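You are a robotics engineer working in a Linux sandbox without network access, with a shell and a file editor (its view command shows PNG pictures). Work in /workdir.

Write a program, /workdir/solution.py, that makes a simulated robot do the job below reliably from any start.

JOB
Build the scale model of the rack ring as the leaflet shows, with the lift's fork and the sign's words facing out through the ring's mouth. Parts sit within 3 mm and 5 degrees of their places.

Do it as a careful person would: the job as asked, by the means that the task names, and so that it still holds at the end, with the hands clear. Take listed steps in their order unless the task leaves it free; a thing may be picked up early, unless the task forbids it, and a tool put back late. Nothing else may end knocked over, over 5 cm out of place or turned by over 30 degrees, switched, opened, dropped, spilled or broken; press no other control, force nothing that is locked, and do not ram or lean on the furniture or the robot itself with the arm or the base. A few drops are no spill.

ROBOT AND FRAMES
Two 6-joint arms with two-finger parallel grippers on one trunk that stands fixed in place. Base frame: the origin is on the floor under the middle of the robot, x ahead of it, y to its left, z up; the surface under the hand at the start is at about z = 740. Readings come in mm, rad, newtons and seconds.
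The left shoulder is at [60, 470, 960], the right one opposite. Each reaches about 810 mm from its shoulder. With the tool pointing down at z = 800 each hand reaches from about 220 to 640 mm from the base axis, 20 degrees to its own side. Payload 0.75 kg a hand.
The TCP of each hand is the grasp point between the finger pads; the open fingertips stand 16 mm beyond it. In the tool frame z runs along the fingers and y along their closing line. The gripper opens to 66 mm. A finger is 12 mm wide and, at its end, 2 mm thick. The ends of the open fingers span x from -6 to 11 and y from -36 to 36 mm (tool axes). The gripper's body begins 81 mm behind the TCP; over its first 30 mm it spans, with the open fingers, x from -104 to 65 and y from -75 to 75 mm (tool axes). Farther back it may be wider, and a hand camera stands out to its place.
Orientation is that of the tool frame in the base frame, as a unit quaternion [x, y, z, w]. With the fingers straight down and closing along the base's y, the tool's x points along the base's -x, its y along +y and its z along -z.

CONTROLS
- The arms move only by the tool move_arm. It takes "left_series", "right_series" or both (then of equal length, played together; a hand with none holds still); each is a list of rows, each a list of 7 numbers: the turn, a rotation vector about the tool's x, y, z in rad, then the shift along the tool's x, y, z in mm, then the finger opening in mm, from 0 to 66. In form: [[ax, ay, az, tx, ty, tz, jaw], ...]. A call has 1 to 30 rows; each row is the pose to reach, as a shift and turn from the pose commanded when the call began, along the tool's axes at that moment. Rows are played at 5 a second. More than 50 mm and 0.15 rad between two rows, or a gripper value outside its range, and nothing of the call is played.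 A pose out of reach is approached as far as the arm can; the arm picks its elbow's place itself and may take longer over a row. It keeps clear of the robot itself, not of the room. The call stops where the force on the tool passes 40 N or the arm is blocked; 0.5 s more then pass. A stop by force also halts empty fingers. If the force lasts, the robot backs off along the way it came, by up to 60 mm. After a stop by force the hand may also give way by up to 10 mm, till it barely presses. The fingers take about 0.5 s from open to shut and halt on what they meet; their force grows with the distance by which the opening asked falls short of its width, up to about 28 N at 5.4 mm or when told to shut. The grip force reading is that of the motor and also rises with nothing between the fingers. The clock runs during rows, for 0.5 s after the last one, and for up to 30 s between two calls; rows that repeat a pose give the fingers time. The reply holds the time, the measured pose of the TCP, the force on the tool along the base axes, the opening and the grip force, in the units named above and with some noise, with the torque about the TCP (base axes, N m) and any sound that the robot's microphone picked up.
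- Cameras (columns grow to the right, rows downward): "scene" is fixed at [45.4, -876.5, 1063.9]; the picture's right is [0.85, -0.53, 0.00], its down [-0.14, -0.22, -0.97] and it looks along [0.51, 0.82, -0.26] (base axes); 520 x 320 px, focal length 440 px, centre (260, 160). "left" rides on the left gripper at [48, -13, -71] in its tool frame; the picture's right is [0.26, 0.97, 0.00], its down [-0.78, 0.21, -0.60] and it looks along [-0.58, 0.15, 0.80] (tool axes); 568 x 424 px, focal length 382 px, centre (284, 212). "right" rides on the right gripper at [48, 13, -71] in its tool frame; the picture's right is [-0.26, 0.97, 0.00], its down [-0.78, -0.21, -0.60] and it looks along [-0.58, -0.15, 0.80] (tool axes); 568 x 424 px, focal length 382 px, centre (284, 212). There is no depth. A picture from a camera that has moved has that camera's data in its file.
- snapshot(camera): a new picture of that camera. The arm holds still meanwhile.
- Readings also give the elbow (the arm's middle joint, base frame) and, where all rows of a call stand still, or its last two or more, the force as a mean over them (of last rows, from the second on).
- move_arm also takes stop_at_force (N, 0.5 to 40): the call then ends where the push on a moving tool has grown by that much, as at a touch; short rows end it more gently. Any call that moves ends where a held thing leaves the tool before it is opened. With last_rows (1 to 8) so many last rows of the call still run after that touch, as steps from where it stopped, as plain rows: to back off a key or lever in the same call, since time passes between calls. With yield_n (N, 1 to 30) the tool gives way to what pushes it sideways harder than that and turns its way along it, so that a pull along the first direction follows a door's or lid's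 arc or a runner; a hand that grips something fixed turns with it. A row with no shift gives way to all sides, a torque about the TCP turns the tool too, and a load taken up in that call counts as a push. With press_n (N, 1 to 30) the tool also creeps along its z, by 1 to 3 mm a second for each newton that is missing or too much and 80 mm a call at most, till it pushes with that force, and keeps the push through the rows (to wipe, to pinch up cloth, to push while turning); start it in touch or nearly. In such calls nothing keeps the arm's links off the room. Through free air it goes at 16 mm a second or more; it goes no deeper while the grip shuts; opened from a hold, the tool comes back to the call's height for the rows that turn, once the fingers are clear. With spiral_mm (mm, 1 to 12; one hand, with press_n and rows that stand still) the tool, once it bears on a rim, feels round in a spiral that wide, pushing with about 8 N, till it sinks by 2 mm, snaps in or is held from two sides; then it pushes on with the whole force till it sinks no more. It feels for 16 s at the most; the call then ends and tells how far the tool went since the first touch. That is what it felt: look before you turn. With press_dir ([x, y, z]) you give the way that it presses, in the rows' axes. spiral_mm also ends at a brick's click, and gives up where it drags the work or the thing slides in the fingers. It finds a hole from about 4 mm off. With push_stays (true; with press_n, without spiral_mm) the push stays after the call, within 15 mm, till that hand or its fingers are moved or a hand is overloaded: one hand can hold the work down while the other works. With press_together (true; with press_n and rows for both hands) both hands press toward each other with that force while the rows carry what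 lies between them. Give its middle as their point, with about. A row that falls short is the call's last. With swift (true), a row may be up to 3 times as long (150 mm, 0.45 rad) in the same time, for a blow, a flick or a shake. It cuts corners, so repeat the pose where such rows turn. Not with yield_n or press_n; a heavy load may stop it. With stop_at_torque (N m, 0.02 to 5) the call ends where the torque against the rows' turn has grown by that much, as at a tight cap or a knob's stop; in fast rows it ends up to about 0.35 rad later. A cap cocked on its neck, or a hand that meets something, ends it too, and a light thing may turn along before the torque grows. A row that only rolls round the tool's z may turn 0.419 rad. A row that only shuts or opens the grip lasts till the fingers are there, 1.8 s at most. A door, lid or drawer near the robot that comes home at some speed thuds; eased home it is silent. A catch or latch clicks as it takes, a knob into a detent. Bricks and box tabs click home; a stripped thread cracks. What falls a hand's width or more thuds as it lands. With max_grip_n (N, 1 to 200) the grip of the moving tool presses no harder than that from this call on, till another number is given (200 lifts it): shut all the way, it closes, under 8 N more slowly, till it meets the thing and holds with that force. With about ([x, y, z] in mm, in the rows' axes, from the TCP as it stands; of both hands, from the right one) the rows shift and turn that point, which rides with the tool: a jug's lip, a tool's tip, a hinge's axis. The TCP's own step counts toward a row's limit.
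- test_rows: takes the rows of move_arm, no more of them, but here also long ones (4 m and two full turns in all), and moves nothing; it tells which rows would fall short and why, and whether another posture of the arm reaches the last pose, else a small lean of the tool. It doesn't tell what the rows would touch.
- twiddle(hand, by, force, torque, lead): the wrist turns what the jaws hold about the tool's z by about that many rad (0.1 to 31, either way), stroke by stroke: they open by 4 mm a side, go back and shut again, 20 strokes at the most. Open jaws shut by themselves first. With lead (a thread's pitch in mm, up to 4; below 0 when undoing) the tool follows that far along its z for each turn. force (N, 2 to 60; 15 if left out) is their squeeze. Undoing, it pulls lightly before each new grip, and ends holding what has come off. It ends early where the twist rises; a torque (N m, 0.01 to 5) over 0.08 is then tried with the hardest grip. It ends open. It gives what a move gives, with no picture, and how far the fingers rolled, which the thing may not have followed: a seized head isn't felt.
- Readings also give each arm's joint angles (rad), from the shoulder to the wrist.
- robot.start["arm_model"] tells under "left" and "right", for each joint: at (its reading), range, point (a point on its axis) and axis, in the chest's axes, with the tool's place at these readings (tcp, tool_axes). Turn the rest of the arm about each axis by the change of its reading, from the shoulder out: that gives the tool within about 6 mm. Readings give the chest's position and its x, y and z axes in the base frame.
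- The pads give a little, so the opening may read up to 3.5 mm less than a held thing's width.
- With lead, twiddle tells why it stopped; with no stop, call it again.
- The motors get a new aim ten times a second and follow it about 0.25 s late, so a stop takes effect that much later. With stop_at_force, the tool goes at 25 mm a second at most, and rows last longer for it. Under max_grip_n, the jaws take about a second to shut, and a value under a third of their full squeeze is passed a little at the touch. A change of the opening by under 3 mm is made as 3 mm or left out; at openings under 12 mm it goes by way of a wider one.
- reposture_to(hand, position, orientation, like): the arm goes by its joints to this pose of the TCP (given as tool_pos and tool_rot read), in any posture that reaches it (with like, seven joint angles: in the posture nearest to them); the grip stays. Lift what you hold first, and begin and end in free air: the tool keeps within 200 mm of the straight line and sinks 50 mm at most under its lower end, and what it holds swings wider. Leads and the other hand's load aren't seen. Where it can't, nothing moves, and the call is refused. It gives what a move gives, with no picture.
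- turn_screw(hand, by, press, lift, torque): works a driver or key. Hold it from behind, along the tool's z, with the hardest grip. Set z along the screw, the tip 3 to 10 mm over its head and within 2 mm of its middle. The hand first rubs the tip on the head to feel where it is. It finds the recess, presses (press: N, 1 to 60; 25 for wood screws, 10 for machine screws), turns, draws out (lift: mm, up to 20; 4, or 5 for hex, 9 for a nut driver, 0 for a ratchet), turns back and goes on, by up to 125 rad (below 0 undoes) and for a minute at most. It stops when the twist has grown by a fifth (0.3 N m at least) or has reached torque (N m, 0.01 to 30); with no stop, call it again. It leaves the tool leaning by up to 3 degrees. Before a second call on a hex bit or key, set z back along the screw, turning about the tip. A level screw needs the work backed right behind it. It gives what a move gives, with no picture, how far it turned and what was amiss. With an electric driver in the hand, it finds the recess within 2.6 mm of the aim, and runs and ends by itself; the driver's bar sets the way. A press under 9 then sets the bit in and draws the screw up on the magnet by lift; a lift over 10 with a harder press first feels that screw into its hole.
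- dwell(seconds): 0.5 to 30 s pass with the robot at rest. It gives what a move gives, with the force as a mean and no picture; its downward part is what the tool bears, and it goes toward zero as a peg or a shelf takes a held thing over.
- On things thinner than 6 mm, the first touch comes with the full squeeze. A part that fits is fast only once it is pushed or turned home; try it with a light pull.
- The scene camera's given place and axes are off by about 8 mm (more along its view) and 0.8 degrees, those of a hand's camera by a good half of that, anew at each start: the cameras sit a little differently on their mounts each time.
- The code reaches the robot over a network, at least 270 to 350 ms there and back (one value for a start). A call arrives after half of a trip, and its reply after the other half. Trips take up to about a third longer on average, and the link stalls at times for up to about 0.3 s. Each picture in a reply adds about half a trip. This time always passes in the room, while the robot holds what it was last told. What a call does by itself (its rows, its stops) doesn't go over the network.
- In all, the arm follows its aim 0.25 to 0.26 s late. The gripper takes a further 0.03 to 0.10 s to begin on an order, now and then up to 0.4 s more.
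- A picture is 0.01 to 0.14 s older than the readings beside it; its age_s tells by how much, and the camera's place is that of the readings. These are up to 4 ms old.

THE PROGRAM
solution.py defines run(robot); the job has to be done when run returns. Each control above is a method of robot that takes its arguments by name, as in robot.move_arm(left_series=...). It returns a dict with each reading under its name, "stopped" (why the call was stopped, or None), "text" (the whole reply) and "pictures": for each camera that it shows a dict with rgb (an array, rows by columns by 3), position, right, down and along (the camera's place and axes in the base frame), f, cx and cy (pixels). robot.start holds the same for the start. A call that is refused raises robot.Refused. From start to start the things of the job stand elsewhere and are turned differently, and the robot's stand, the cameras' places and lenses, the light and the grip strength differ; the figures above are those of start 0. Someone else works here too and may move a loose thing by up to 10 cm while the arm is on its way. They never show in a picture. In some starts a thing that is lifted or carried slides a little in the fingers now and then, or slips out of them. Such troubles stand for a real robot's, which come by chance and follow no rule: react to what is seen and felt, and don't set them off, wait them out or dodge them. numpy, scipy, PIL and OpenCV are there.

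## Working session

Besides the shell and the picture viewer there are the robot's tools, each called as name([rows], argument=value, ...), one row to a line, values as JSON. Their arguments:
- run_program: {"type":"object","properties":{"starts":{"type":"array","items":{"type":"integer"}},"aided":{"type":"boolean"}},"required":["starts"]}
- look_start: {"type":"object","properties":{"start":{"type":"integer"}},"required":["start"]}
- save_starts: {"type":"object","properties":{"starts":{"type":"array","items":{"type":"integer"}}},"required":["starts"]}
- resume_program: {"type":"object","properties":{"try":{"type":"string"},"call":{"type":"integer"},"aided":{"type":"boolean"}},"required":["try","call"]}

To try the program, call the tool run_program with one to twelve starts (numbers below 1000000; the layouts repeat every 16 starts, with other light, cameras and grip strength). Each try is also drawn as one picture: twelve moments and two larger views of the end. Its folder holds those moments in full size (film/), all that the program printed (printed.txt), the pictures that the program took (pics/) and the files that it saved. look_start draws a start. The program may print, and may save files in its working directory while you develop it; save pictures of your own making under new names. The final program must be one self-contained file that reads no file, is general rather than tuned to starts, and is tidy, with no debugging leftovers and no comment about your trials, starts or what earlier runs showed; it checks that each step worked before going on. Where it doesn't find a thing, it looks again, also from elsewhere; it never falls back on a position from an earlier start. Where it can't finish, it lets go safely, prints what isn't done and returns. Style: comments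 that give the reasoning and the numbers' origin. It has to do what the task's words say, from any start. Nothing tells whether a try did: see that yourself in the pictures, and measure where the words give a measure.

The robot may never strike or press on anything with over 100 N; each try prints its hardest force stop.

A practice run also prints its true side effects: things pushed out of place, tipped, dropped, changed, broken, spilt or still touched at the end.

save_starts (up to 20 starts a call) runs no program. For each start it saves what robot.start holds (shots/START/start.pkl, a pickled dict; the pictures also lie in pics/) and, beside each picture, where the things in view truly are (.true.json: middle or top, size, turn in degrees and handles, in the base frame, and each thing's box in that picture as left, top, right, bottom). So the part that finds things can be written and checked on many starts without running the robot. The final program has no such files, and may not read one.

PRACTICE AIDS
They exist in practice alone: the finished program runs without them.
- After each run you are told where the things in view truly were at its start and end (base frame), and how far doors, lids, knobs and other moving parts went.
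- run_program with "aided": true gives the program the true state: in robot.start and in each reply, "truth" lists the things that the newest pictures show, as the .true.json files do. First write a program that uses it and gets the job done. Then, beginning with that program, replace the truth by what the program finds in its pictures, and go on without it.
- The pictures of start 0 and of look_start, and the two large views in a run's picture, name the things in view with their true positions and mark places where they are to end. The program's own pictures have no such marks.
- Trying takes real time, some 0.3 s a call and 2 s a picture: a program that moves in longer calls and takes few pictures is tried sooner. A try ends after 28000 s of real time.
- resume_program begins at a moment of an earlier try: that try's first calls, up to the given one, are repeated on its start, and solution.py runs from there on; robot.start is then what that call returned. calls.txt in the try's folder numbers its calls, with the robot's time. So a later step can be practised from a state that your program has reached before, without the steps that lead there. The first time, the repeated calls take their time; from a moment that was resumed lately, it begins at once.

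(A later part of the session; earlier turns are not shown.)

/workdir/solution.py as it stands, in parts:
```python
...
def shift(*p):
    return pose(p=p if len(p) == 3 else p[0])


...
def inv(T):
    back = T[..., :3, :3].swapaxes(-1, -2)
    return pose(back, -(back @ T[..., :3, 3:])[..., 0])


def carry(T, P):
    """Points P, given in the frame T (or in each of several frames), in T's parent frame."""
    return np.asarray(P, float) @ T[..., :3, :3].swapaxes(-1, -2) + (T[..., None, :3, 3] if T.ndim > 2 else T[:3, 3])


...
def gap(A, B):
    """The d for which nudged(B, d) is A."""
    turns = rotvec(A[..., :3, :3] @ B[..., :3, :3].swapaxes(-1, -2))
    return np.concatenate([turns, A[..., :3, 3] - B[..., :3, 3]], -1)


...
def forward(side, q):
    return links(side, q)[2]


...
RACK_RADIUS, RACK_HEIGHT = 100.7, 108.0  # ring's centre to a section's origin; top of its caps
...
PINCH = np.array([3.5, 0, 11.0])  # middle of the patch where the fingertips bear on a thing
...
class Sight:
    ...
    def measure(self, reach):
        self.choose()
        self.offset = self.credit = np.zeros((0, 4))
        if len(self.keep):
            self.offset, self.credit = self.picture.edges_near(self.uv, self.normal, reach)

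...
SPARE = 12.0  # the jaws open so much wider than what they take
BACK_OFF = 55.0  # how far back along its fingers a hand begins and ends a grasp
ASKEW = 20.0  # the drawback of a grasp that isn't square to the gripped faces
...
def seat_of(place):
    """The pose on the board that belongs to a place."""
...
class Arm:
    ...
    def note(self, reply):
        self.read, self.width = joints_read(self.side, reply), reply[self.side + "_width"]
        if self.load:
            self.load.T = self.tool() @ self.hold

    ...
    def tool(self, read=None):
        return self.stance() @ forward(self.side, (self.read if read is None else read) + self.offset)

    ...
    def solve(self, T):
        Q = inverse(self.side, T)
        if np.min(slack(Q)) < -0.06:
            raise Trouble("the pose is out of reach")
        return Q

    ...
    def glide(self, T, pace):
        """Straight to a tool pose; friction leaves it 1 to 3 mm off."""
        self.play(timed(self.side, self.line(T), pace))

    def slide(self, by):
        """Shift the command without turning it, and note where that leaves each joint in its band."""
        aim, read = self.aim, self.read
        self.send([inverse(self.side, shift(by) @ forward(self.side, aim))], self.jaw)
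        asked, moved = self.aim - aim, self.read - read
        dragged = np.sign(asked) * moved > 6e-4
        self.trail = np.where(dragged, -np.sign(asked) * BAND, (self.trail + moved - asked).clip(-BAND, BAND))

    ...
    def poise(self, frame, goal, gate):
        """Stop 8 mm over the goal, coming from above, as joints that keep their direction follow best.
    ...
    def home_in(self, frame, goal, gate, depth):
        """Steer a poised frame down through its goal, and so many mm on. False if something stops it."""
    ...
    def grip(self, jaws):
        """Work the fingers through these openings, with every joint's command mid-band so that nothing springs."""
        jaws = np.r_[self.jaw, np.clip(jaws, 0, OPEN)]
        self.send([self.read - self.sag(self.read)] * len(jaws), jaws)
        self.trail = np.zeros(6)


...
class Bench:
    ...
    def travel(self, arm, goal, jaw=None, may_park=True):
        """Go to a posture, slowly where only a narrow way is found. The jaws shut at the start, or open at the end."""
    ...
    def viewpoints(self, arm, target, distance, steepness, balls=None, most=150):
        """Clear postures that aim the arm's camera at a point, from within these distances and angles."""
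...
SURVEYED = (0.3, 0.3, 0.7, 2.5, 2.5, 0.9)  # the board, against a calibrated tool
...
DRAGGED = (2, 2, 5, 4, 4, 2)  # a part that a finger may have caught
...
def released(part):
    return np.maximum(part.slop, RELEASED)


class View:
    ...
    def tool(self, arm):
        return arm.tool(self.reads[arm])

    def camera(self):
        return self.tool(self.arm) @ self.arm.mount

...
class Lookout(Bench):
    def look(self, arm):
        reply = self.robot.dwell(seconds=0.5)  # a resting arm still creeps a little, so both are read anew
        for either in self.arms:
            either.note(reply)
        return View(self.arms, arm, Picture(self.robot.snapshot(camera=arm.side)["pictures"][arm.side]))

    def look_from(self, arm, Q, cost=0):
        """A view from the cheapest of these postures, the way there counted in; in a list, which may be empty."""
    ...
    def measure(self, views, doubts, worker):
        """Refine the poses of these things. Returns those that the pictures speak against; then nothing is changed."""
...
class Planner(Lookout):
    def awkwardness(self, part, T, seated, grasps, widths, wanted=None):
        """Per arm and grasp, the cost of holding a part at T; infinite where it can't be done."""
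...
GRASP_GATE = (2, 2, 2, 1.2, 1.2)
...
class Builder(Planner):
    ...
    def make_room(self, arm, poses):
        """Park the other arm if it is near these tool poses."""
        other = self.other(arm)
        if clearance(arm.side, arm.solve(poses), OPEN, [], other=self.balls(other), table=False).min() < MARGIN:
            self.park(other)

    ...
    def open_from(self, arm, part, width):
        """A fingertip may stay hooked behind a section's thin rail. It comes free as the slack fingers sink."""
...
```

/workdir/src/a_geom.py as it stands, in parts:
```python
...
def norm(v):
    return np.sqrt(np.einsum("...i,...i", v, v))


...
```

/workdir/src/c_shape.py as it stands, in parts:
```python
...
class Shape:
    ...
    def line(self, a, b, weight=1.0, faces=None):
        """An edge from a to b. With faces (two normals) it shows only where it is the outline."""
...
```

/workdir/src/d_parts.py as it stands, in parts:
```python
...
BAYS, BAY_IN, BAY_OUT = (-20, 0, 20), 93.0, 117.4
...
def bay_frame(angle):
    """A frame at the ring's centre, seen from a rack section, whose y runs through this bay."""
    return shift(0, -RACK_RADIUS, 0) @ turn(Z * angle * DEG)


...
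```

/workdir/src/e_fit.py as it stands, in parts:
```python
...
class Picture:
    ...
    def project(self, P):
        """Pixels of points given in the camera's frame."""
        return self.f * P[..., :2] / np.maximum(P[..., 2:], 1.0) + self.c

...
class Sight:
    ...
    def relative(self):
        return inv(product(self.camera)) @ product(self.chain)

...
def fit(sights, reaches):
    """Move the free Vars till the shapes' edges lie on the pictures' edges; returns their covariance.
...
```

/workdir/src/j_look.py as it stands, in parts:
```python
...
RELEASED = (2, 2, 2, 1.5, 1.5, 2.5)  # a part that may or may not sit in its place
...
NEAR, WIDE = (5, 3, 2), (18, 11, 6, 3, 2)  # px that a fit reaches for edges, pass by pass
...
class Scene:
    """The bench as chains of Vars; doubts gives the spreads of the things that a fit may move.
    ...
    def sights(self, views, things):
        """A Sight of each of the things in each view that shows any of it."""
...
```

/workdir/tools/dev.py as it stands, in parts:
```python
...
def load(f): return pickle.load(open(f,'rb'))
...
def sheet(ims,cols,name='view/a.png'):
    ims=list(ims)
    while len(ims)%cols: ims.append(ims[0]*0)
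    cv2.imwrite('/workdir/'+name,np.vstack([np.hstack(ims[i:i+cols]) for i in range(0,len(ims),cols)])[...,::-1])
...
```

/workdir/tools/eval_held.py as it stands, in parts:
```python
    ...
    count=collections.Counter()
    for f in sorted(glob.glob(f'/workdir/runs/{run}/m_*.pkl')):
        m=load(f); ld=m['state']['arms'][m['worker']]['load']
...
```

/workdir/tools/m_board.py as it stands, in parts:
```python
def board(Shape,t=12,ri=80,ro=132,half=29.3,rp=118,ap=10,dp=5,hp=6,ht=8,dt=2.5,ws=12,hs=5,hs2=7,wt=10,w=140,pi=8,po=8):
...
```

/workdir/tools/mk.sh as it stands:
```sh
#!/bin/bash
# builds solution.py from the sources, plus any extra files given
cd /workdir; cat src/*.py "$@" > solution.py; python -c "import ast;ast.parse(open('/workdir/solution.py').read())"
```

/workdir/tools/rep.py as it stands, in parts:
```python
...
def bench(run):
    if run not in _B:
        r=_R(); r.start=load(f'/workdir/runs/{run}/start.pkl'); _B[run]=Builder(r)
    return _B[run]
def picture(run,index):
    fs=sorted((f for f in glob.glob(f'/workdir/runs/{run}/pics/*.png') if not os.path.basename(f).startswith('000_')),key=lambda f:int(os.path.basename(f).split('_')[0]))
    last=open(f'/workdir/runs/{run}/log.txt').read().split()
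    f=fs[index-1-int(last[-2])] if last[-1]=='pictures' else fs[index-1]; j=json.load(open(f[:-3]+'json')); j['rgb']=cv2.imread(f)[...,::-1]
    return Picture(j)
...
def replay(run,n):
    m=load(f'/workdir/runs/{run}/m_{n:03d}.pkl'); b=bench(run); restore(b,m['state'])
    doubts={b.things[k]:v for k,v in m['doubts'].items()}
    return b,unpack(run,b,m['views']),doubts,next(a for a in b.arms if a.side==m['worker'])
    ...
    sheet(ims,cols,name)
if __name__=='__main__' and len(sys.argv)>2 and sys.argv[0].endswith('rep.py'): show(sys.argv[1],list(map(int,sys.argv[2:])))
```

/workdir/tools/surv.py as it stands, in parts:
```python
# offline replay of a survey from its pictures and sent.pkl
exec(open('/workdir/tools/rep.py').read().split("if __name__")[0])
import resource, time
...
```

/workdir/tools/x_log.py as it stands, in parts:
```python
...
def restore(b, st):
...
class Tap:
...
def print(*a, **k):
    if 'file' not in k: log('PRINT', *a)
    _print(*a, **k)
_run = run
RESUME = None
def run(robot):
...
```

```bash
cd /workdir; sed -n '/def viewpoints/,/^$/p' src/i_bench.py; sed -n '/def balls/,/^$/p' src/i_bench.py; sed -n '/def travel/,/^$/p' src/i_bench.py; python - <<'E'
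import pickle,numpy as np
s=pickle.load(open('/workdir/runs/043_start49/sent.pkl','rb'))
st=pickle.load(open('/workdir/runs/043_start49/m_103.pkl','rb'))['state']
for side in ('left','right'):
    r=[x for x in s if x[1]==side and x[0]<=787][-1]; print(r[0],r[2])
    st['arms'][side].update(aim=r[3],read=r[4])
st['arms']['right']['jaw']=0.0
pickle.dump(st,open('/workdir/runs/043_start49/cp_787.pkl','wb'))
E
```

```text
    def viewpoints(self, arm, target, distance, steepness, balls=None, most=150):
        """Clear postures that aim the arm's camera at a point, from within these distances and angles."""
        around, roll = self.rng.uniform(0, 2 * np.pi, (2, 4000))
        R = spin(2, around) @ spin(1, (90 + self.rng.uniform(*steepness, 4000)) * DEG) @ spin(2, roll)
        Q = inverse(arm.side, pose(R, target - self.rng.uniform(*distance, (4000, 1)) * R[..., 2]) @ inv(arm.mount))
        Q = Q[slack(Q) > 0.06][:4 * most]
        return Q[self.gaps(arm, Q, OPEN, balls) > MARGIN + 2][:most] if len(Q) else Q

    def balls(self, arm, Q=None):
        """An arm as an obstacle, swollen because the robot keeps its own distance from itself."""
        centres, radii, _ = arm_balls(arm.side, np.atleast_2d(arm.posture() if Q is None else Q), arm.jaw)
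        return centres.reshape(-1, 3), np.tile(np.ceil(radii / 15) * 15 + 15, len(centres))

    def travel(self, arm, goal, jaw=None, may_park=True):
        """Go to a posture, slowly where only a narrow way is found. The jaws shut at the start, or open at the end."""
        jaw, other = arm.jaw if jaw is None or arm.load else jaw, self.other(arm)
        narrow = min(jaw, arm.jaw)
        if may_park and clearance(arm.side, goal, jaw, [], other=self.balls(other), table=False)[0] < 0.5 * MARGIN:
            self.park(other)
        for margin, give, pace in ((MARGIN, 2, 30 if arm.load else 37), (MARGIN / 2, 2, 14), (MARGIN / 2, 9, 9)):
            legs = self.route(arm, goal, arm.width if arm.load else narrow, margin, give)
            if legs is None and may_park and self.park(other):
                legs = self.route(arm, goal, arm.width if arm.load else narrow, margin, give)
            if legs:
                Q = np.vstack([np.vstack([timed(arm.side, leg, pace), leg[-1]]) for leg in legs])
                return arm.play(Q, np.where(np.arange(len(Q)) < len(Q) - 3, narrow, jaw))
        raise NoWay(f"no clear way for the {arm.side} arm")

778 look
787 1
```

```bash
cd /workdir; cat > tools/x_hook2.py <<'E'

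def _exp(self):
    left, arm = self.arms
    r = self.robot.dwell(seconds=0.5)
    for a in self.arms: a.note(r)
    part = self.filled['green']
    pinched = carry(inv(part.T) @ arm.tool(), PINCH); print('pinched', pinched)
    target = carry(arm.tool(), PINCH); out = part.T[:3, 1]
    Q = np.vstack([self.viewpoints(left, target + 15 * out, (90, 220), (0, 40), most=300) for _ in range(12)])
    along = (forward('left', Q) @ left.mount)[:, :3, 2]
    print(len(Q), (along @ out).min())
    v = self.look_from(left, Q, 10 * (along @ out))
    print('cam', carry(inv(part.T), v[0].camera()[:3, 3]))
    self.look(arm)
    arm.grip([34.2] * 3); self.look(left); self.look(arm)
    arm.grip([43.4] * 3); self.look(left); self.look(arm)
Builder.build = _exp
Builder.retire = lambda self: None
E
tools/mk.sh tools/x_log.py tools/x_hook2.py; sed -i "s#^RESUME = None#RESUME = '/workdir/runs/043_start49/cp_787.pkl'#" solution.py
```

```text
(no output)
```

resume_program(try="043_start49", call=787)

```text
start 49: the program ran to its end; ended at 1342 s after 18 calls; force stops 0; side effects: none; picture: runs/045_start49/film.png
truly, at the start (base frame, mm): model board middle [483.0, -40.0, 750.0], turned -90.0 degrees; red footed rack section middle [459.0, 390.0, 800.0], turned 104.0 degrees; rack section middle [381.0, 197.0, 794.0], turned 159.0 degrees; rack section middle [523.0, 181.0, 794.0], turned -86.0 degrees; rack section middle [668.0, 302.0, 794.0], turned 103.0 degrees; green footed rack section middle [662.0, -394.0, 800.0], turned 167.0 degrees; model pedestal middle [476.0, -268.0, 753.0], turned 25.0 degrees; model lift mast middle [557.0, -280.0, 788.0], turned -90.0 degrees; model lift fork middle [381.0, -249.0, 749.0], turned 141.0 degrees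; model bin middle [670.0, -149.0, 748.0], turned 164.0 degrees; model tie beam middle [400.0, -421.0, 744.0], turned -34.0 degrees; model sign middle [619.0, -280.0, 760.0], turned -90.0 degrees
truly, at the end (base frame, mm): model board middle [480.0, -42.0, 750.0], turned -91.0 degrees; red footed rack section middle [432.0, 46.0, 812.0], turned 29.0 degrees; rack section middle [580.0, -44.0, 806.0], turned -91.0 degrees; rack section middle [528.0, -130.0, 806.0], turned -151.0 degrees; rack section middle [531.0, 44.0, 806.0], turned -31.0 degrees; green footed rack section middle [515.0, -466.0, 764.0], turned 73.0 degrees; model pedestal middle [480.0, -42.0, 765.0], turned 89.0 degrees; model lift mast middle [478.0, -42.0, 807.0], turned -91.0 degrees; model lift fork middle [456.0, -41.0, 809.0], turned -91.0 degrees; model bin middle [442.0, -40.0, 809.0], turned -91.0 degrees; model tie beam middle [401.0, -421.0, 744.0], turned -34.0 degrees; model sign middle [619.0, -280.0, 760.0], turned -90.0 degrees
pinched [ 0.62  0.44 96.32]
1063 -0.6639044676575
cam [131.6  147.24 165.27]
The model is built.
```

```bash
cd /workdir; cat runs/045_start49/log.txt | cut -c1-200; ls runs/045_start49/pics | tail -20 | tr '\n' ' '; python - <<'E'
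import glob,cv2,numpy as np,os
fs=sorted((f for f in glob.glob('/workdir/runs/045_start49/pics/*.png')),key=lambda f:int(os.path.basename(f).split('_')[0]))[-6:]
ims=[cv2.imread(f) for f in fs]
cv2.imwrite('/workdir/view/a.png',np.vstack([np.hstack(ims[i:i+2]) for i in (0,2,4)]))
E
```

```text
[1 1306s] PRINT pinched [ 0.62  0.44 96.32]
[1 1306s] PRINT 1063 -0.6639044676575
[2 1315s]   travel right to [ 330.04 -398.82 1010.51] miss [ 0.07 -0.19 -0.15  0.04  0.68  0.51] width 29.6
[4 1326s]   travel left to [ 324.31 -175.24  894.5 ] miss [-0.27  0.07 -0.17 -2.32 -1.87  2.62] width 66.0
[6 1328s] PRINT cam [131.6  147.24 165.27]
[9 1332s] HEARD ['heard: thud']
[9 1332s]   grip [34.2 34.2 34.2] width 34.8 force 0.0 moved [ 0.05  0.02 -0.01 -0.05  0.19  0.02]
[14 1338s]   grip [43.4 43.4 43.4] width 43.6 force 0.0 moved [ 0.11 -0.02 -0.02  0.07  0.34  0.12]
[18 1341s] PRINT The model is built.
[18 1341s] END real 37 s 6 pictures
853_left.json 853_left.png 855_right.json 855_right.png 858_left.json 858_left.png 860_right.json 860_right.png 863_left.json 863_left.png 865_right.json 865_right.png 
```

View /workdir/view/a.png

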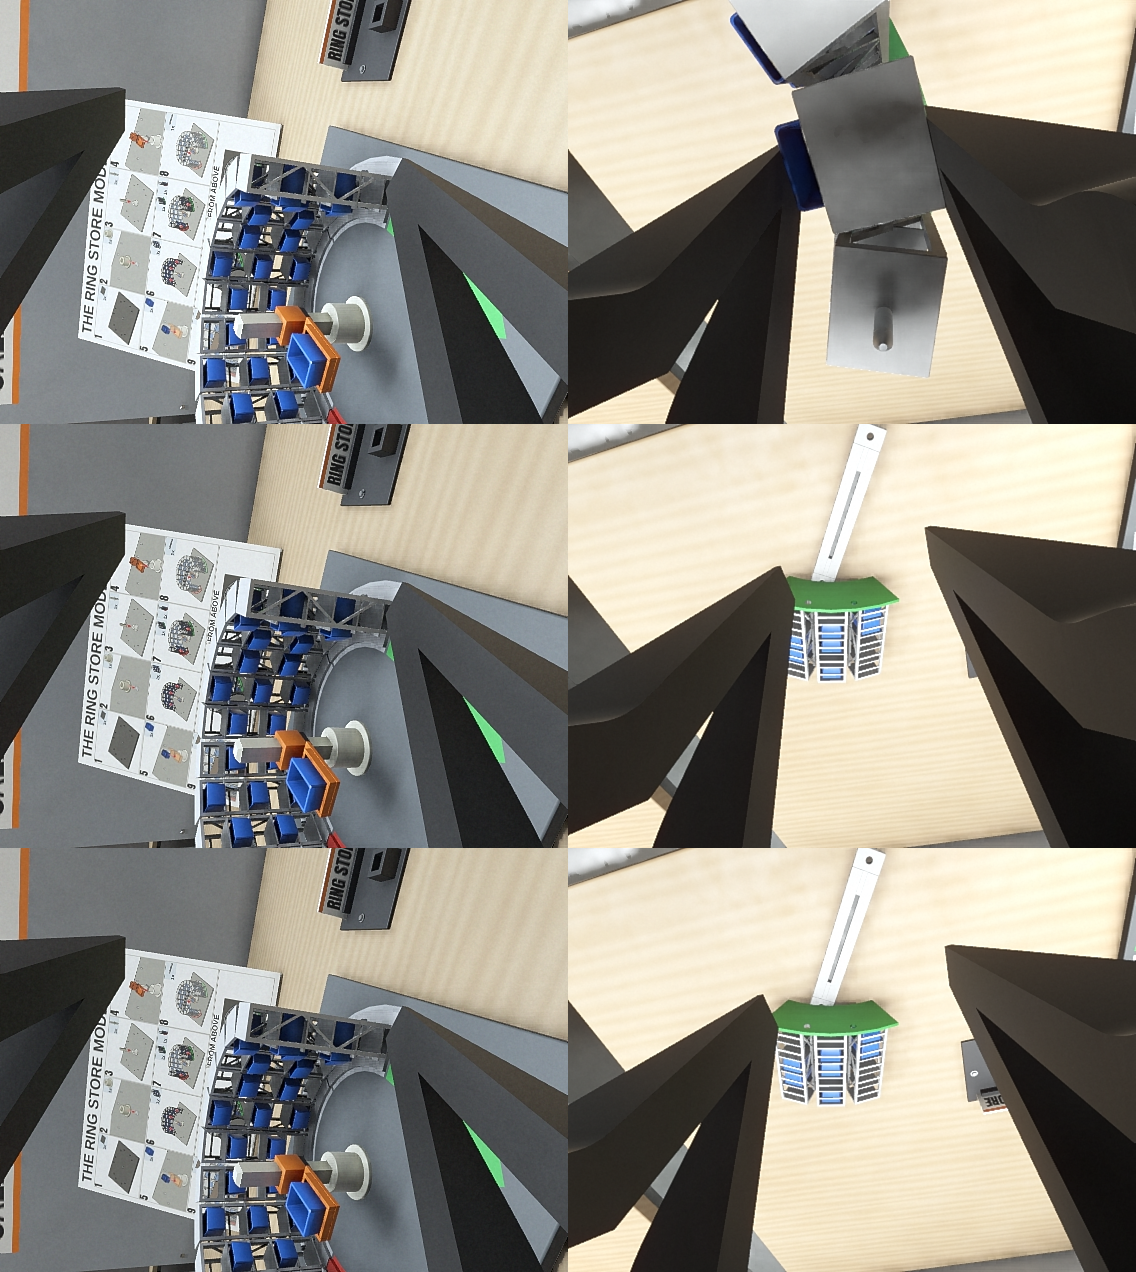

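```bash
cd /workdir; sed -i 's/(0, 40), most=300)/(0, 40), self.balls(arm), most=300)/; s/^    left, arm = self.arms/    left, arm = self.arms; self.park = lambda a: False/' tools/x_hook2.py; tools/mk.sh tools/x_log.py tools/x_hook2.py; sed -i "s#^RESUME = None#RESUME = '/workdir/runs/043_start49/cp_787.pkl'#" solution.py
```

```text
(no output)
```

resume_program(try="043_start49", call=787)

```text
start 49: the program ran to its end; ended at 1306 s after 1 calls; force stops 0; side effects: ring section4 is still touched; picture: runs/046_start49/film.png
truly, at the start (base frame, mm): model board middle [483.0, -40.0, 750.0], turned -90.0 degrees; red footed rack section middle [459.0, 390.0, 800.0], turned 104.0 degrees; rack section middle [381.0, 197.0, 794.0], turned 159.0 degrees; rack section middle [523.0, 181.0, 794.0], turned -86.0 degrees; rack section middle [668.0, 302.0, 794.0], turned 103.0 degrees; green footed rack section middle [662.0, -394.0, 800.0], turned 167.0 degrees; model pedestal middle [476.0, -268.0, 753.0], turned 25.0 degrees; model lift mast middle [557.0, -280.0, 788.0], turned -90.0 degrees; model lift fork middle [381.0, -249.0, 749.0], turned 141.0 degrees; model bin middle [670.0, -149.0, 748.0], turned 164.0 degrees; model tie beam middle [400.0, -421.0, 744.0], turned -34.0 degrees; model sign middle [619.0, -280.0, 760.0], turned -90.0 degrees
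truly, at the end (base frame, mm): model board middle [483.0, -40.0, 750.0], turned -90.0 degrees; red footed rack section middle [433.0, 47.0, 812.0], turned 30.0 degrees; rack section middle [583.0, -41.0, 806.0], turned -90.0 degrees; rack section middle [532.0, -127.0, 806.0], turned -150.0 degrees; rack section middle [532.0, 47.0, 806.0], turned -30.0 degrees; green footed rack section middle [434.0, -125.0, 813.0], turned 150.0 degrees; model pedestal middle [483.0, -40.0, 765.0], turned 90.0 degrees; model lift mast middle [481.0, -40.0, 807.0], turned -90.0 degrees; model lift fork middle [459.0, -40.0, 809.0], turned -90.0 degrees; model bin middle [445.0, -39.0, 809.0], turned -90.0 degrees; model tie beam middle [400.0, -421.0, 744.0], turned -34.0 degrees; model sign middle [619.0, -280.0, 760.0], turned -90.0 degrees
pinched [ 0.62  0.44 96.32]
CRASH ValueError: zero-size array to reduction operation minimum which has no identity
```

```bash
cd /workdir; cat > tools/x_hook2.py <<'E'

def _exp(self):
    left, arm = self.arms; self.park = lambda a: False
    r = self.robot.dwell(seconds=0.5)
    for a in self.arms: a.note(r)
    part = self.filled['green']
    pinched = carry(inv(part.T) @ arm.tool(), PINCH)
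    def seen(tag):
        bad = self.measure([self.look(arm)], {part: DRAGGED}, arm)
        print(tag, 'bad' if bad else '', 'w', arm.width, 'pinch in rack', carry(inv(part.T) @ arm.tool(), PINCH), 'rack off', gap(inv(self.board.T) @ part.T, seat_of('green')) * _U, 'F', _CTX['reply'][arm.side + '_contact_force'] if arm.side + '_contact_force' in _CTX['reply'] else '')
    seen('shut')
    exec(open('/workdir/tools/strategy.py').read())
Builder.build = _exp
Builder.retire = lambda self: None
E
cat > tools/strategy.py <<'E'
arm.grip([34.2] * 3); seen('slack')
for k in range(8):
    arm.slide([0, 0, -2.0]); seen('sink')
arm.grip([43.4] * 3); seen('open')
E
tools/mk.sh tools/x_log.py tools/x_hook2.py; sed -i "s#^RESUME = None#RESUME = '/workdir/runs/043_start49/cp_787.pkl'#" solution.py
```

```text
(no output)
```

resume_program(try="043_start49", call=787)

```text
start 49: the program ran to its end; ended at 1343 s after 33 calls; force stops 0; side effects: ring section4 is still touched; picture: runs/047_start49/film.png
truly, at the start (base frame, mm): model board middle [483.0, -40.0, 750.0], turned -90.0 degrees; red footed rack section middle [459.0, 390.0, 800.0], turned 104.0 degrees; rack section middle [381.0, 197.0, 794.0], turned 159.0 degrees; rack section middle [523.0, 181.0, 794.0], turned -86.0 degrees; rack section middle [668.0, 302.0, 794.0], turned 103.0 degrees; green footed rack section middle [662.0, -394.0, 800.0], turned 167.0 degrees; model pedestal middle [476.0, -268.0, 753.0], turned 25.0 degrees; model lift mast middle [557.0, -280.0, 788.0], turned -90.0 degrees; model lift fork middle [381.0, -249.0, 749.0], turned 141.0 degrees; model bin middle [670.0, -149.0, 748.0], turned 164.0 degrees; model tie beam middle [400.0, -421.0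, 744.0], turned -34.0 degrees; model sign middle [619.0, -280.0, 760.0], turned -90.0 degrees
truly, at the end (base frame, mm): model board middle [483.0, -40.0, 750.0], turned -90.0 degrees; red footed rack section middle [433.0, 47.0, 812.0], turned 30.0 degrees; rack section middle [583.0, -41.0, 806.0], turned -90.0 degrees; rack section middle [533.0, -127.0, 806.0], turned -150.0 degrees; rack section middle [533.0, 47.0, 806.0], turned -30.0 degrees; green footed rack section middle [433.0, -126.0, 812.0], turned 150.0 degrees; model pedestal middle [483.0, -40.0, 765.0], turned 90.0 degrees; model lift mast middle [481.0, -40.0, 807.0], turned -90.0 degrees; model lift fork middle [459.0, -40.0, 809.0], turned -90.0 degrees; model bin middle [445.0, -39.0, 809.0], turned -90.0 degrees; model tie beam middle [400.0, -421.0, 744.0], turned -34.0 degrees; model sign middle [619.0, -280.0, 760.0], turned -90.0 degrees
shut  w 29.2 pinch in rack [ 0.44  0.62 95.76] rack off [ 1.18  1.32 -0.13 -5.34  4.51  1.08] F 
slack  w 34.4 pinch in rack [ 0.13 -1.48 95.74] rack off [ 0.92  0.59 -0.04 -3.58  2.97  1.16] F 
sink  w 34.4 pinch in rack [ 0.2  -1.6  95.47] rack off [ 0.83  0.36 -0.1  -3.61  3.05  1.35] F 
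sink  w 34.4 pinch in rack [ 0.24 -1.62 95.35] rack off [ 0.88  0.4  -0.14 -3.8   3.25  1.24] F 
sink  w 34.4 pinch in rack [ 0.37 -1.76 94.67] rack off [ 1.03  0.36 -0.24 -4.44  3.94  1.83] F 
sink  w 34.4 pinch in rack [ 0.43 -1.74 93.76] rack off [ 1.11  0.41 -0.25 -5.02  4.5   1.77] F 
sink  w 34.4 pinch in rack [ 0.21 -2.52 93.97] rack off [-1.12 -1.95  0.01 -0.24  0.34  1.34] F 
sink  w 34.4 pinch in rack [ 0.19 -2.71 93.77] rack off [-1.14 -1.87 -0.06 -0.27  0.48  1.29] F 
sink  w 34.8 pinch in rack [ 0.14 -2.81 93.81] rack off [-1.24 -1.8  -0.05 -0.36  0.3   1.05] F 
sink  w 35.2 pinch in rack [ 0.13 -2.95 93.81] rack off [-1.25 -1.89 -0.02 -0.42  0.31  0.96] F 
open  w 43.2 pinch in rack [-0.08 -7.17 94.45] rack off [-1.4  -2.39  0.08  3.05 -1.65  0.86] F 
The model is built.
```

```bash
cd /workdir; export OMP_NUM_THREADS=1 OPENBLAS_NUM_THREADS=1; cat > /tmp/t81.py <<'E'
exec(open('/workdir/tools/rep.py').read().split("if __name__")[0])
# best views of a seated rack's back
best=[]
for run in ['043_start49','043_start48','043_start50']:
    ms=sorted(glob.glob(f'/workdir/runs/{run}/m_*.pkl'))[-22:]
    for f in ms:
        n=int(f[-7:-4]); m=load(f); b=bench(run); restore(b,m['state'])
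        arms={a.side:a for a in b.arms}
        for k,(side,index,reads,widths) in enumerate(m['views']):
            cam=arms[side].tool(reads[side])@arms[side].mount
            for t in b.things.values():
                if isinstance(t,Section) and t.base and t.name in m['doubts']:
                    for a in BAYS:
                        F=t.T@bay_frame(a); e=carry(inv(F),cam[:3,3])-[0,BAY_OUT,95]; p=carry(inv(cam)@F,np.array([0,BAY_OUT,95.]))
                        if p[2]>0 and abs(p[0]/p[2])<0.6 and abs(p[1]/p[2])<0.4: best.append((e[1]/norm(e)**2,run,n,k,t.name,a))
best.sort(reverse=True); ims=[]; used=set()
for s,run,n,k,name,a in best:
    if (run,name) in used: continue
    used.add((run,name))
    b,views,doubts,w=replay(run,n); v=views[k]; t=b.things[name]
    sc=Scene(b,{t:RELEASED},v.arm); ss=sc.sights([v],[t]); fit(ss,NEAR); M=ss[0].relative()@bay_frame(a)
    xs,zs=np.meshgrid(np.arange(22,-22,-0.1),np.arange(114,50,-0.1))
    uv=v.picture.project(carry(M,np.stack([xs,np.full_like(xs,BAY_OUT),zs],-1))).astype(np.float32)
    im=cv2.remap(v.picture.rgb,uv[...,0],uv[...,1],cv2.INTER_CUBIC).copy()
    for z in range(55,112,5): cv2.line(im,(0,(114-z)*10),(25,(114-z)*10),(255,0,0),1); cv2.putText(im,str(z),(26,(114-z)*10+4),0,0.45,(255,0,0),1)
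    print(s,run,n,name,a,carry(inv(M),np.zeros(3))-[0,BAY_OUT,95]); ims.append(im)
    if len(ims)==3: break
sheet(ims,3)
E
python /tmp/t81.py
```

```text
0.0050411424593681696 043_start50 135 plain rack section 2 0 [ 29.12 132.97  88.2 ]
0.004845724055415897 043_start49 139 plain rack section 3 -20 [34.15 85.   96.91]
0.004574946447330178 043_start48 120 plain rack section 2 0 [-25.62 157.31  97.63]
```

View /workdir/view/a.png

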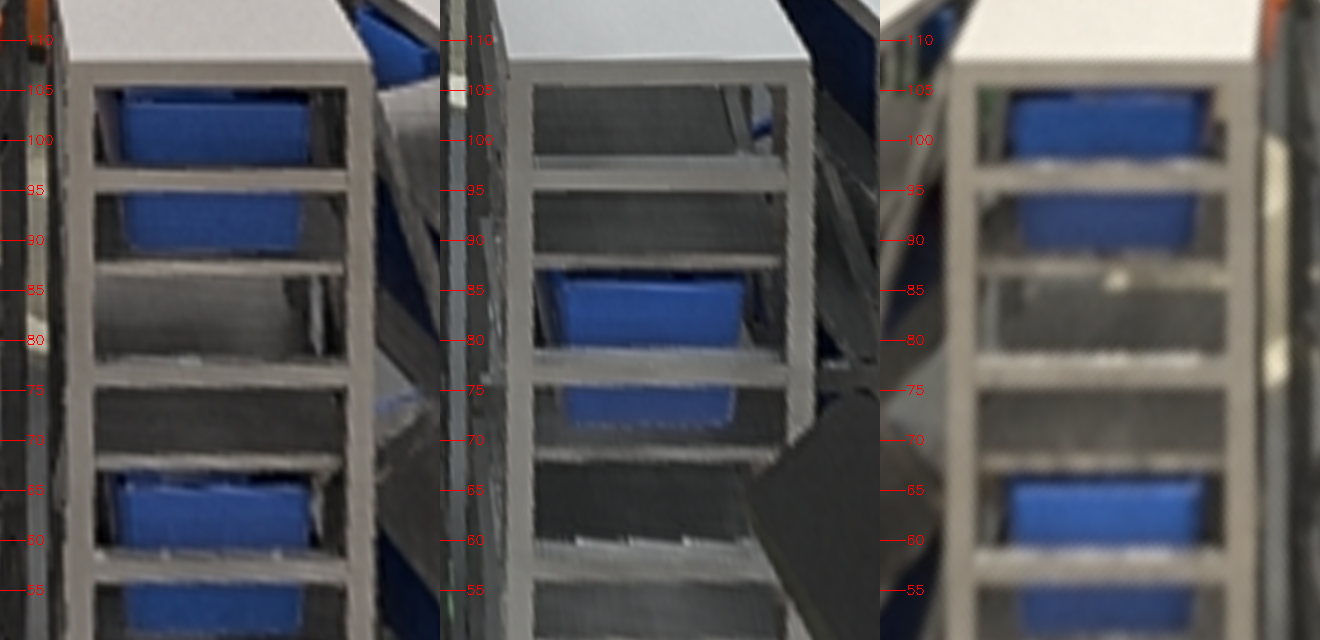

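```bash
cd /workdir; for r in 043_start48 043_start49 043_start51 043_start52 043_start55; do echo $r; grep -E "grip \[.* 0\.   0\. \]|PICK .*rack|grip \[([0-9.]+) +\1 +\1 *\]" runs/$r/log.txt | grep -A3 "PICK" | grep -v "^--" | sed -E 's/ (cost|at \[|force).*//; s/ [0-9]+s\] +/ /; s/rack section//' | tr '\n' ';' | cut -c1-1500; echo; done
cat > tools/mkcp.py <<'E'
# checkpoint at any call of a run: python tools/mkcp.py run call jaw_side jaw
import pickle,sys,re,numpy as np
run,call=sys.argv[1],int(sys.argv[2]); d=f'/workdir/runs/{run}/'
n=[int(m.group(2)) for m in (re.match(r'\[(\d+) \d+s\] m(\d+)',l) for l in open(d+'log.txt')) if m and int(m.group(1))<=call][-1]
m=pickle.load(open(d+f'm_{n:03d}.pkl','rb')); st=m['state']; s=pickle.load(open(d+'sent.pkl','rb'))
for side in ('left','right'):
    r=[x for x in s if x[1]==side and x[0]<=call][-1]; st['arms'][side].update(aim=r[3],read=r[4])
st['worker']=m['worker']; st['part']=list(m['doubts'])[-1]
pickle.dump(st,open(d+f'cp_{call}.pkl','wb')); print(n,st['worker'],st['part'])
E
cat > tools/x_hook3.py <<'E'

class Lim:
    def __init__(s, r): s.r, s.n = r, 200
    def __getattr__(s, k): return getattr(s.r, k)
    def move_arm(s, **k): return s.r.move_arm(max_grip_n=s.n, **k) if s.n < 200 else s.r.move_arm(**k)
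def _exp(self):
    st = pickle.load(open(RESUME, 'rb')); self.park = lambda a: False
    arm = next(a for a in self.arms if a.side == st['worker']); part = self.things[st['part']]
    arm.robot = lim = Lim(arm.robot)
    for a in self.arms: a.note(self.robot.start_now)
    def seen(tag):
        bad = self.measure([self.look(arm)], {part: DRAGGED}, arm)
        p = carry(inv(part.T) @ arm.tool(), PINCH); r = np.hypot(p[0], p[1] + RACK_RADIUS)
        print(tag, 'bad' if bad else '', 'w', arm.width, 'outer tip gap %.1f z %.1f' % (r + arm.width / 2 - BAY_OUT, p[2]))
    exec(open('/workdir/tools/strategy.py').read())
Builder.build = _exp
Builder.retire = lambda self: None
_ti = Tap.__init__
def _t2(self, robot): _ti(self, robot); self.start_now = robot.start
Tap.__init__ = _t2
E
cat > tools/strategy.py <<'E'
lim.n = 200; w = 31.4
arm.grip([w + 6, w, w - 6, 0, 0]); seen('shut')
arm.grip([arm.width + 5] * 3); seen('slack')
arm.grip([43.4] * 3); seen('open')
E
python tools/mkcp.py 043_start49 750; sed -n 748,752p runs/043_start49/calls.txt
tools/mk.sh tools/x_log.py tools/x_hook3.py; sed -i "s#^RESUME = None#RESUME = '/workdir/runs/043_start49/cp_750.pkl'#" solution.py
```

```text
043_start48
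[358 PICK plain  3 left;[372 grip [37.4 31.4 25.4  0.   0. ] width 29.9;[410 grip [34.6 34.6 34.6] width 34.5;[421 PICK plain  2 left;[435 grip [37.4 31.4 25.4  0.   0. ] width 29.3;[448 grip [34. 34. 34.] width 34.2;[455 grip [34. 34. 34.] width 34.2;[462 PICK plain  2 right;[476 grip [37.4 31.4 25.4  0.   0. ] width 29.6;[513 grip [34.3 34.3 34.3] width 34.2;[525 PICK plain  1 left;[538 grip [37.4 31.4 25.4  0.   0. ] width 29.3;[552 grip [34.3 34.3 34.3] width 34.2;[560 PICK plain  1 right;[574 grip [37.4 31.4 25.4  0.   0. ] width 29.9;[610 grip [34.6 34.6 34.6] width 34.8;[621 PICK red-footed  left;[634 grip [30.4 24.4 18.4  0.   0. ] width 23.5;[673 grip [28.5 28.5 28.5] width 28.4;[684 PICK green-footed  right;[698 grip [37.4 31.4 25.4  0.   0. ] width 29.9;[739 grip [34.3 34.3 34.3] width 34.2;

043_start49
[368 PICK plain  3 left;[385 grip [37.4 31.4 25.4  0.   0. ] width 29.6;[399 grip [34.6 34.6 34.6] width 34.4;[407 PICK plain  3 right;[422 grip [37.4 31.4 25.4  0.   0. ] width 29.6;[464 grip [34.6 34.6 34.6] width 34.4;[475 PICK plain  2 left;[488 grip [37.4 31.4 25.4  0.   0. ] width 28.8;[501 grip [33.8 33.8 33.8] width 33.6;[508 PICK plain  2 left;[522 grip [30.4 24.4 18.4  0.   0. ] width 23.2;[566 grip [28.2 28.2 28.2] width 28.4;[578 PICK plain  1 left;[593 grip [30.4 24.4 18.4  0.   0. ] width 23.2;[606 grip [28.2 28.2 28.2] width 28.4;[613 PICK plain  1 left;[627 grip [37.4 31.4 25.4  0.   0. ] width 29.6;[665 grip [34.6 34.6 34.6] width 34.8;[677 PICK red-footed  left;[689 grip [30.4 24.4 18.4  0.   0. ] width 23.2;[727 grip [28.2 28.2 28.2] width 28.4;[738 PICK green-footed  right;[751 grip [37.4 31.4 25.4  0.   0. ] width 29.6;[788 grip [34.2 34.2 34.2] width 34.4;[796 grip [34.2 34.2 34.2] width 35.2;[828 PICK green-footed  right;[843 grip [37.4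 31.4 25.4  0.   0. ] width 29.6;[882 grip [34.2 34.2 34.2] width 34.4;

043_start51
[388 PICK plain  1 left;[401 grip [37.4 31.4 25.4  0.   0. ] width 21.6;[402 grip [26.6 26.6 26.6] width 26.5;[417 grip [30.4 24.4 18.4  0.   0. ] width 23.4;[471 PICK plain  3 left;[485 grip [37.4 31.4 25.4  0.   0. ] width 29.4;[521 grip [34.4 34.4 34.4] width 34.3;[532 PICK plain  2 left;[545 grip [37.4 31.4 25.4  0.   0. ] width 29.1;[584 grip [34.1 34.1 34.1] width 34.1;[596 PICK red-footed  left;[610 grip [30.4 24.4 18.4  0.   0. ] width 23.4;[648 grip [28.4 28.4 28.4] width 28.3;[659 PICK green-footed  right;[672 grip [30.4 24.4 18.4  0.   0. ] width 23.4;[710 grip [28.4 28.4 28.4] width 28.3;

043_start52
[330 PICK plain  1 right;[346 grip [30.4 24.4 18.4  0.   0. ] width 23.4;[380 grip [28.4 28.4 28.4] width 28.2;[391 PICK plain  3 left;[407 grip [37.4 31.4 25.4  0.   0. ] width 22.1;[408 grip [27.1 27.1 27.1] width 27.2;[416 grip [27.1 27.1 27.1] width 27.2;[496 PICK plain  2 left;[509 grip [37.4 31.4 25.4  0.   0. ] width 29.4;[739 grip [34.1 34.1 34.1] width 34.2;[751 PICK red-footed  left;[766 grip [37.4 31.4 25.4  0.   0. ] width 29.4;[805 grip [34.1 34.1 34.1] width 34.2;[817 PICK green-footed  right;[831 grip [37.4 31.4 25.4  0.   0. ] width 29.1;[869 grip [34.1 34.1 34.1] width 33.9;

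043_start55
[363 PICK plain  3 left;[375 grip [37.4 31.4 25.4  0.   0. ] width 29.1;[389 grip [34.1 34.1 34.1] width 34.2;[396 PICK plain  3 right;[413 grip [37.4 31.4 25.4  0.   0. ] width 30.1;[494 grip [34.8 34.8 34.8] width 34.9;[505 PICK plain  1 left;[518 grip [37.4 31.4 25.4  0.   0. ] width 29.1;[530 grip [34.1 34.1 34.1] width 33.9;[537 PICK plain  1 left;[553 grip [37.4 31.4 25.4  0.   0. ] width 22.4;[554 grip [27.4 27.4 27.4] width 27.2;[562 grip [27.4 27.4 27.4] width 27.5;[582 PICK plain  1 left;[595 grip [37.4 31.4 25.4  0.   0. ] width 23.4;[596 grip [28.4 28.4 28.4] width 28.5;[611 grip [30.4 24.4 18.4  0.   0. ] width 23.0;[666 PICK plain  2 left;[680 grip [37.4 31.4 25.4  0.   0. ] width 29.1;[693 grip [34.1 34.1 34.1] width 33.9;[700 PICK plain  2 left;[715 grip [37.4 31.4 25.4  0.   0. ] width 29.8;[755 grip [34.4 34.4 34.4] width 34.6;[768 PICK red-footed  left;[780 grip [30.4 24.4 18.4  0.   0. ] width 23.4;[816 grip [28.4 28.4 28.4] width 28.2;[827 PICK green-footed  right;[840 grip [30.4 24.4 18.4  0.   0. ] width 23.4;[886 grip [28.4 28.4 28.4] width 28.2;

97 right green-footed rack section
748 1238.3 s move_arm
749 1239.4 s move_arm
750 1240.5 s move_arm
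751 1243.1 s move_arm
752 1245.3 s move_arm
```

resume_program(try="043_start49", call=750)

```text
start 49: the program ran to its end; ended at 1257 s after 9 calls; force stops 0; side effects: none; picture: runs/048_start49/film.png
truly, at the start (base frame, mm): model board middle [483.0, -40.0, 750.0], turned -90.0 degrees; red footed rack section middle [459.0, 390.0, 800.0], turned 104.0 degrees; rack section middle [381.0, 197.0, 794.0], turned 159.0 degrees; rack section middle [523.0, 181.0, 794.0], turned -86.0 degrees; rack section middle [668.0, 302.0, 794.0], turned 103.0 degrees; green footed rack section middle [662.0, -394.0, 800.0], turned 167.0 degrees; model pedestal middle [476.0, -268.0, 753.0], turned 25.0 degrees; model lift mast middle [557.0, -280.0, 788.0], turned -90.0 degrees; model lift fork middle [381.0, -249.0, 749.0], turned 141.0 degrees; model bin middle [670.0, -149.0, 748.0], turned 164.0 degrees; model tie beam middle [400.0, -421.0, 744.0], turned -34.0 degrees; model sign middle [619.0, -280.0, 760.0], turned -90.0 degrees
truly, at the end (base frame, mm): model board middle [483.0, -40.0, 750.0], turned -90.0 degrees; red footed rack section middle [433.0, 47.0, 812.0], turned 30.0 degrees; rack section middle [583.0, -41.0, 806.0], turned -90.0 degrees; rack section middle [532.0, -127.0, 806.0], turned -150.0 degrees; rack section middle [532.0, 47.0, 806.0], turned -30.0 degrees; green footed rack section middle [661.0, -394.0, 800.0], turned 167.0 degrees; model pedestal middle [483.0, -40.0, 765.0], turned 90.0 degrees; model lift mast middle [481.0, -40.0, 807.0], turned -90.0 degrees; model lift fork middle [459.0, -40.0, 809.0], turned -90.0 degrees; model bin middle [445.0, -39.0, 809.0], turned -90.0 degrees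; model tie beam middle [400.0, -421.0, 744.0], turned -34.0 degrees; model sign middle [619.0, -280.0, 760.0], turned -90.0 degrees
shut  w 29.6 outer tip gap -1.6 z 95.9
slack  w 34.4 outer tip gap 0.5 z 96.3
open  w 43.6 outer tip gap 4.7 z 96.4
The model is built.
```

```bash
cd /workdir; python tools/mkcp.py 043_start49 784; cat > tools/strategy.py <<'E'
arm.jaw = 0; arm.load = None
arm.grip([arm.width + 5] * 3); seen('slack')
arm.grip([43.4] * 3); seen('open')
E
tools/mk.sh tools/x_log.py tools/x_hook3.py; sed -i "s#^RESUME = None#RESUME = '/workdir/runs/043_start49/cp_784.pkl'#" solution.py; sed -i 's/^    for a in self.arms: a.note(self.robot.start_now)/    for a in self.arms: a.note(self.robot.start_now if "left_width" in self.robot.start_now else self.robot.dwell(seconds=0.5))/' solution.py tools/x_hook3.py; awk '/^\[77[89] |^\[78[0-8] /' runs/043_start49/log.txt | cut -c1-200
```

```text
102 right green-footed rack section
[778 1290s] m102  board 166/0.67 76/0.85 [-0.04  0.05  0.03  0.28 -0.31 -0.24] | green-fo 79/0.66 173/0.76 [-0.03  0.11  0.06 -0.21 -0.06 -0.01]
[779 1293s]     creep [ 1.36 -1.8  -1.52] -> [ 1.32 -0.18 -0.33] F [0.5, 0.9, 2.6] [-0.4  -0.3   0.05  0.15 -1.6   6.98]
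[780 1294s]     creep [0.04 1.92 1.08] -> [-0.08 -0.86 -0.91] F [-1.6, -1.6, 1.4] [-0.23 -0.32 -0.03 -0.16 -0.5   6.12]
[781 1295s]     creep [-0.12  0.88 -3.  ] -> [-0.09 -0.19 -2.28] F [-1.3, -1.8, 0.6] [ 0.01 -0.34 -0.02 -0.14  0.16  3.91]
[782 1296s]     creep [ 1.4  -0.04 -2.4 ] -> [-0.21  0.07 -3.93] F [-3.0, -3.6, 1.5] [ 0.26 -0.43  0.06  0.23  0.65  0.03]
[783 1297s]     creep [ 0.6  1.8 -1.8] -> [ 0.3   0.18 -2.72] F [-3.8, -3.7, 0.9] [ 0.35 -0.46  0.03  0.11  0.51 -2.66]
[783 1297s]   home_in depth 2.5 True creeps 5 off [ 0.35 -0.46  0.03  0.11  0.51 -2.66]
[784 1298s]    slide [ 0.02  0.02 -4.34] -> [ 0.49  0.39 -3.6 ] F [-3.1, -2.8, 1.4] z 752.8
[785 1299s]    slide [-0.  0. -2.] -> [ 0.14  0.12 -0.01] F [-4.6, -4.4, 4.4] z 752.8
[786 1300s]    slide [-0. -0. -2.] -> [ 0.29  0.85 -0.22] F [-6.6, -3.9, 6.3] z 752.6
[787 1301s]    slide [-0.63 -0.96 -2.  ] -> [ 0.97  1.69 -0.  ] F [-4.6, -1.2, 6.5] z 752.6
[787 1301s]   lowered to 0.2964052445751122
[788 1303s]   grip [34.2 34.2 34.2] width 34.4 force 0.1 moved [ 0.09 -0.05  0.07  0.01  0.57  0.12]
```

resume_program(try="043_start49", call=784)

```text
start 49: the program ran to its end; ended at 1311 s after 6 calls; force stops 0; side effects: none; picture: runs/049_start49/film.png
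truly, at the start (base frame, mm): model board middle [483.0, -40.0, 750.0], turned -90.0 degrees; red footed rack section middle [459.0, 390.0, 800.0], turned 104.0 degrees; rack section middle [381.0, 197.0, 794.0], turned 159.0 degrees; rack section middle [523.0, 181.0, 794.0], turned -86.0 degrees; rack section middle [668.0, 302.0, 794.0], turned 103.0 degrees; green footed rack section middle [662.0, -394.0, 800.0], turned 167.0 degrees; model pedestal middle [476.0, -268.0, 753.0], turned 25.0 degrees; model lift mast middle [557.0, -280.0, 788.0], turned -90.0 degrees; model lift fork middle [381.0, -249.0, 749.0], turned 141.0 degrees; model bin middle [670.0, -149.0, 748.0], turned 164.0 degrees; model tie beam middle [400.0, -421.0, 744.0], turned -34.0 degrees; model sign middle [619.0, -280.0, 760.0], turned -90.0 degrees
truly, at the end (base frame, mm): model board middle [483.0, -40.0, 750.0], turned -90.0 degrees; red footed rack section middle [433.0, 47.0, 812.0], turned 30.0 degrees; rack section middle [583.0, -41.0, 806.0], turned -90.0 degrees; rack section middle [532.0, -127.0, 806.0], turned -150.0 degrees; rack section middle [532.0, 47.0, 806.0], turned -30.0 degrees; green footed rack section middle [433.0, -126.0, 812.0], turned 150.0 degrees; model pedestal middle [483.0, -40.0, 765.0], turned 90.0 degrees; model lift mast middle [481.0, -40.0, 807.0], turned -90.0 degrees; model lift fork middle [459.0, -40.0, 809.0], turned -90.0 degrees; model bin middle [445.0, -39.0, 809.0], turned -90.0 degrees; model tie beam middle [400.0, -421.0, 744.0], turned -34.0 degrees; model sign middle [619.0, -280.0, 760.0], turned -90.0 degrees
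slack  w 34.4 outer tip gap -1.1 z 97.2
open  w 43.6 outer tip gap 2.7 z 97.0
The model is built.
```

```bash
cd /workdir; cat > tools/x_hook.py <<'E'

exec(open('/workdir/tools/strategy.py').read())
class Lim:
    def __init__(s, r): s.r, s.n = r, 200
    def __getattr__(s, k): return getattr(s.r, k)
    def move_arm(s, **k): return s.r.move_arm(max_grip_n=s.n, **k)
def _exp(self):
    for a in self.arms: a.robot = Lim(a.robot)
    for place, bay, lean, dz, force in TRIALS:
        part = self.filled[place]
        cost = self.awkwardness(part, part.T, True, part.grasps, part.widths)
        leans = np.degrees(np.arccos(-part.grasps[:, 2, 2].clip(-1, 1))); P = carry(part.grasps, PINCH)
        bays = -np.degrees(np.arctan2(P[:, 0], P[:, 1] + RACK_RADIUS))
        cost = cost + np.where((np.abs(bays - bay) < 5) & (part.drawbacks < ASKEW), np.abs(leans - lean), np.inf)
        if not np.isfinite(cost.min()): print('none', place, bay); continue
        k, g = np.unravel_index(cost.argmin(), cost.shape); arm, grasp, w = self.arms[k], part.grasps[g], part.widths[g]
        arm.robot.n = force
        start = part.T @ grasp @ shift(-BACK_OFF * Z)
        self.make_room(arm, np.array([start, part.T @ grasp]))
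        self.travel(arm, arm.solve(start), w + SPARE)
        v = [self.look(arm)]; self.measure(v, {part: released(part), self.board: SURVEYED}, arm)
        arm.glide(shift(5 * Z) @ part.T @ grasp @ shift(-24 * Z), 10)
        if self.measure(v + [self.look(arm)], {part: released(part), self.board: SURVEYED}, arm): print('lost'); return
        out = part.T[:3, :3] @ bay_frame(bay)[:3, 1]; side = np.cross(out, Z)
        aim = shift(PINCH), shift(dz * Z + OUT * out) @ part.T @ grasp @ shift(PINCH), GRASP_GATE
        arm.poise(*aim); ok = arm.home_in(*aim, 0)
        def seen():
            bad = self.measure([self.look(arm)], {part: DRAGGED}, arm)
            p = carry(inv(part.T @ bay_frame(bay)) @ arm.tool(), np.array([[-1.17, 0, 14.85], [8.84, 0, 14.85]]))
            return f"{'BAD ' * bool(bad)}w {arm.width} gap {p[:, 1].mean() + arm.width / 2 - BAY_OUT:.1f} z {p[:, 2].min():.1f}", p[:, 1].mean() + arm.width / 2 - BAY_OUT
        arm.grip([w + 6, w, w - 6, 0, 0] + [0] * 3 * (force < 200)); w0 = arm.width
        for by in [-2 * Z] * 5 + [4 * out, -4 * out, -4 * out, 4 * out, 4 * side, -4 * side, -4 * side, 4 * side]: arm.slide(by)
        a = seen()
        arm.grip([w - 3, w + 3, w + SPARE, w + SPARE]); b = seen()
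        print(place, bay, 'lean %.0f' % leans[g], 'dz', dz, 'F', force, ok, w0, '|', a[0], '|', b[0], 'HOOKED' * int(b[1] < 1))
        if b[1] < 1:
            arm.grip([w + 2] * 3); self.open_from(arm, part, w); b = seen(); print('   after open_from', b[0])
            if b[1] < 1: return
        arm.glide(arm.tool() @ shift(-BACK_OFF * Z), 12)
Builder.build = _exp
Builder.retire = lambda self: None
E
cat > tools/strategy.py <<'E'
OUT = 0
TRIALS = [(p, b, l, dz, 200) for dz in (-7, 0) for p, b, l in (('right', 0, 23), ('right', 20, 8), ('right', -20, 38), ('red', 0, 0), ('red', -20, 30), ('left', 0, 45), ('left', 20, 23), ('left', -20, 15))]
E
tools/mk.sh tools/x_log.py tools/x_hook.py; sed -i "s#^RESUME = None#RESUME = '/workdir/runs/043_start49/cp_738_green.pkl'#" solution.py
```

```text
(no output)
```

resume_program(try="043_start49", call=738)

```text
start 49: the program ran to its end; ended at 1222 s after 0 calls; force stops 0; side effects: none; picture: runs/050_start49/film.png
truly, at the start (base frame, mm): model board middle [483.0, -40.0, 750.0], turned -90.0 degrees; red footed rack section middle [459.0, 390.0, 800.0], turned 104.0 degrees; rack section middle [381.0, 197.0, 794.0], turned 159.0 degrees; rack section middle [523.0, 181.0, 794.0], turned -86.0 degrees; rack section middle [668.0, 302.0, 794.0], turned 103.0 degrees; green footed rack section middle [662.0, -394.0, 800.0], turned 167.0 degrees; model pedestal middle [476.0, -268.0, 753.0], turned 25.0 degrees; model lift mast middle [557.0, -280.0, 788.0], turned -90.0 degrees; model lift fork middle [381.0, -249.0, 749.0], turned 141.0 degrees; model bin middle [670.0, -149.0, 748.0], turned 164.0 degrees; model tie beam middle [400.0, -421.0, 744.0], turned -34.0 degrees;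 model sign middle [619.0, -280.0, 760.0], turned -90.0 degrees
truly, at the end (base frame, mm): model board middle [483.0, -40.0, 750.0], turned -90.0 degrees; red footed rack section middle [433.0, 47.0, 812.0], turned 30.0 degrees; rack section middle [583.0, -41.0, 806.0], turned -90.0 degrees; rack section middle [532.0, -127.0, 806.0], turned -150.0 degrees; rack section middle [532.0, 47.0, 806.0], turned -30.0 degrees; green footed rack section middle [662.0, -394.0, 800.0], turned 167.0 degrees; model pedestal middle [483.0, -40.0, 765.0], turned 90.0 degrees; model lift mast middle [481.0, -40.0, 807.0], turned -90.0 degrees; model lift fork middle [459.0, -40.0, 809.0], turned -90.0 degrees; model bin middle [445.0, -39.0, 809.0], turned -90.0 degrees; model tie beam middle [400.0, -421.0, 744.0], turned -34.0 degrees; model sign middle [619.0, -280.0, 760.0], turned -90.0 degrees
CRASH ValueError: operands could not be broadcast together with shapes (587,3) (587,)
```

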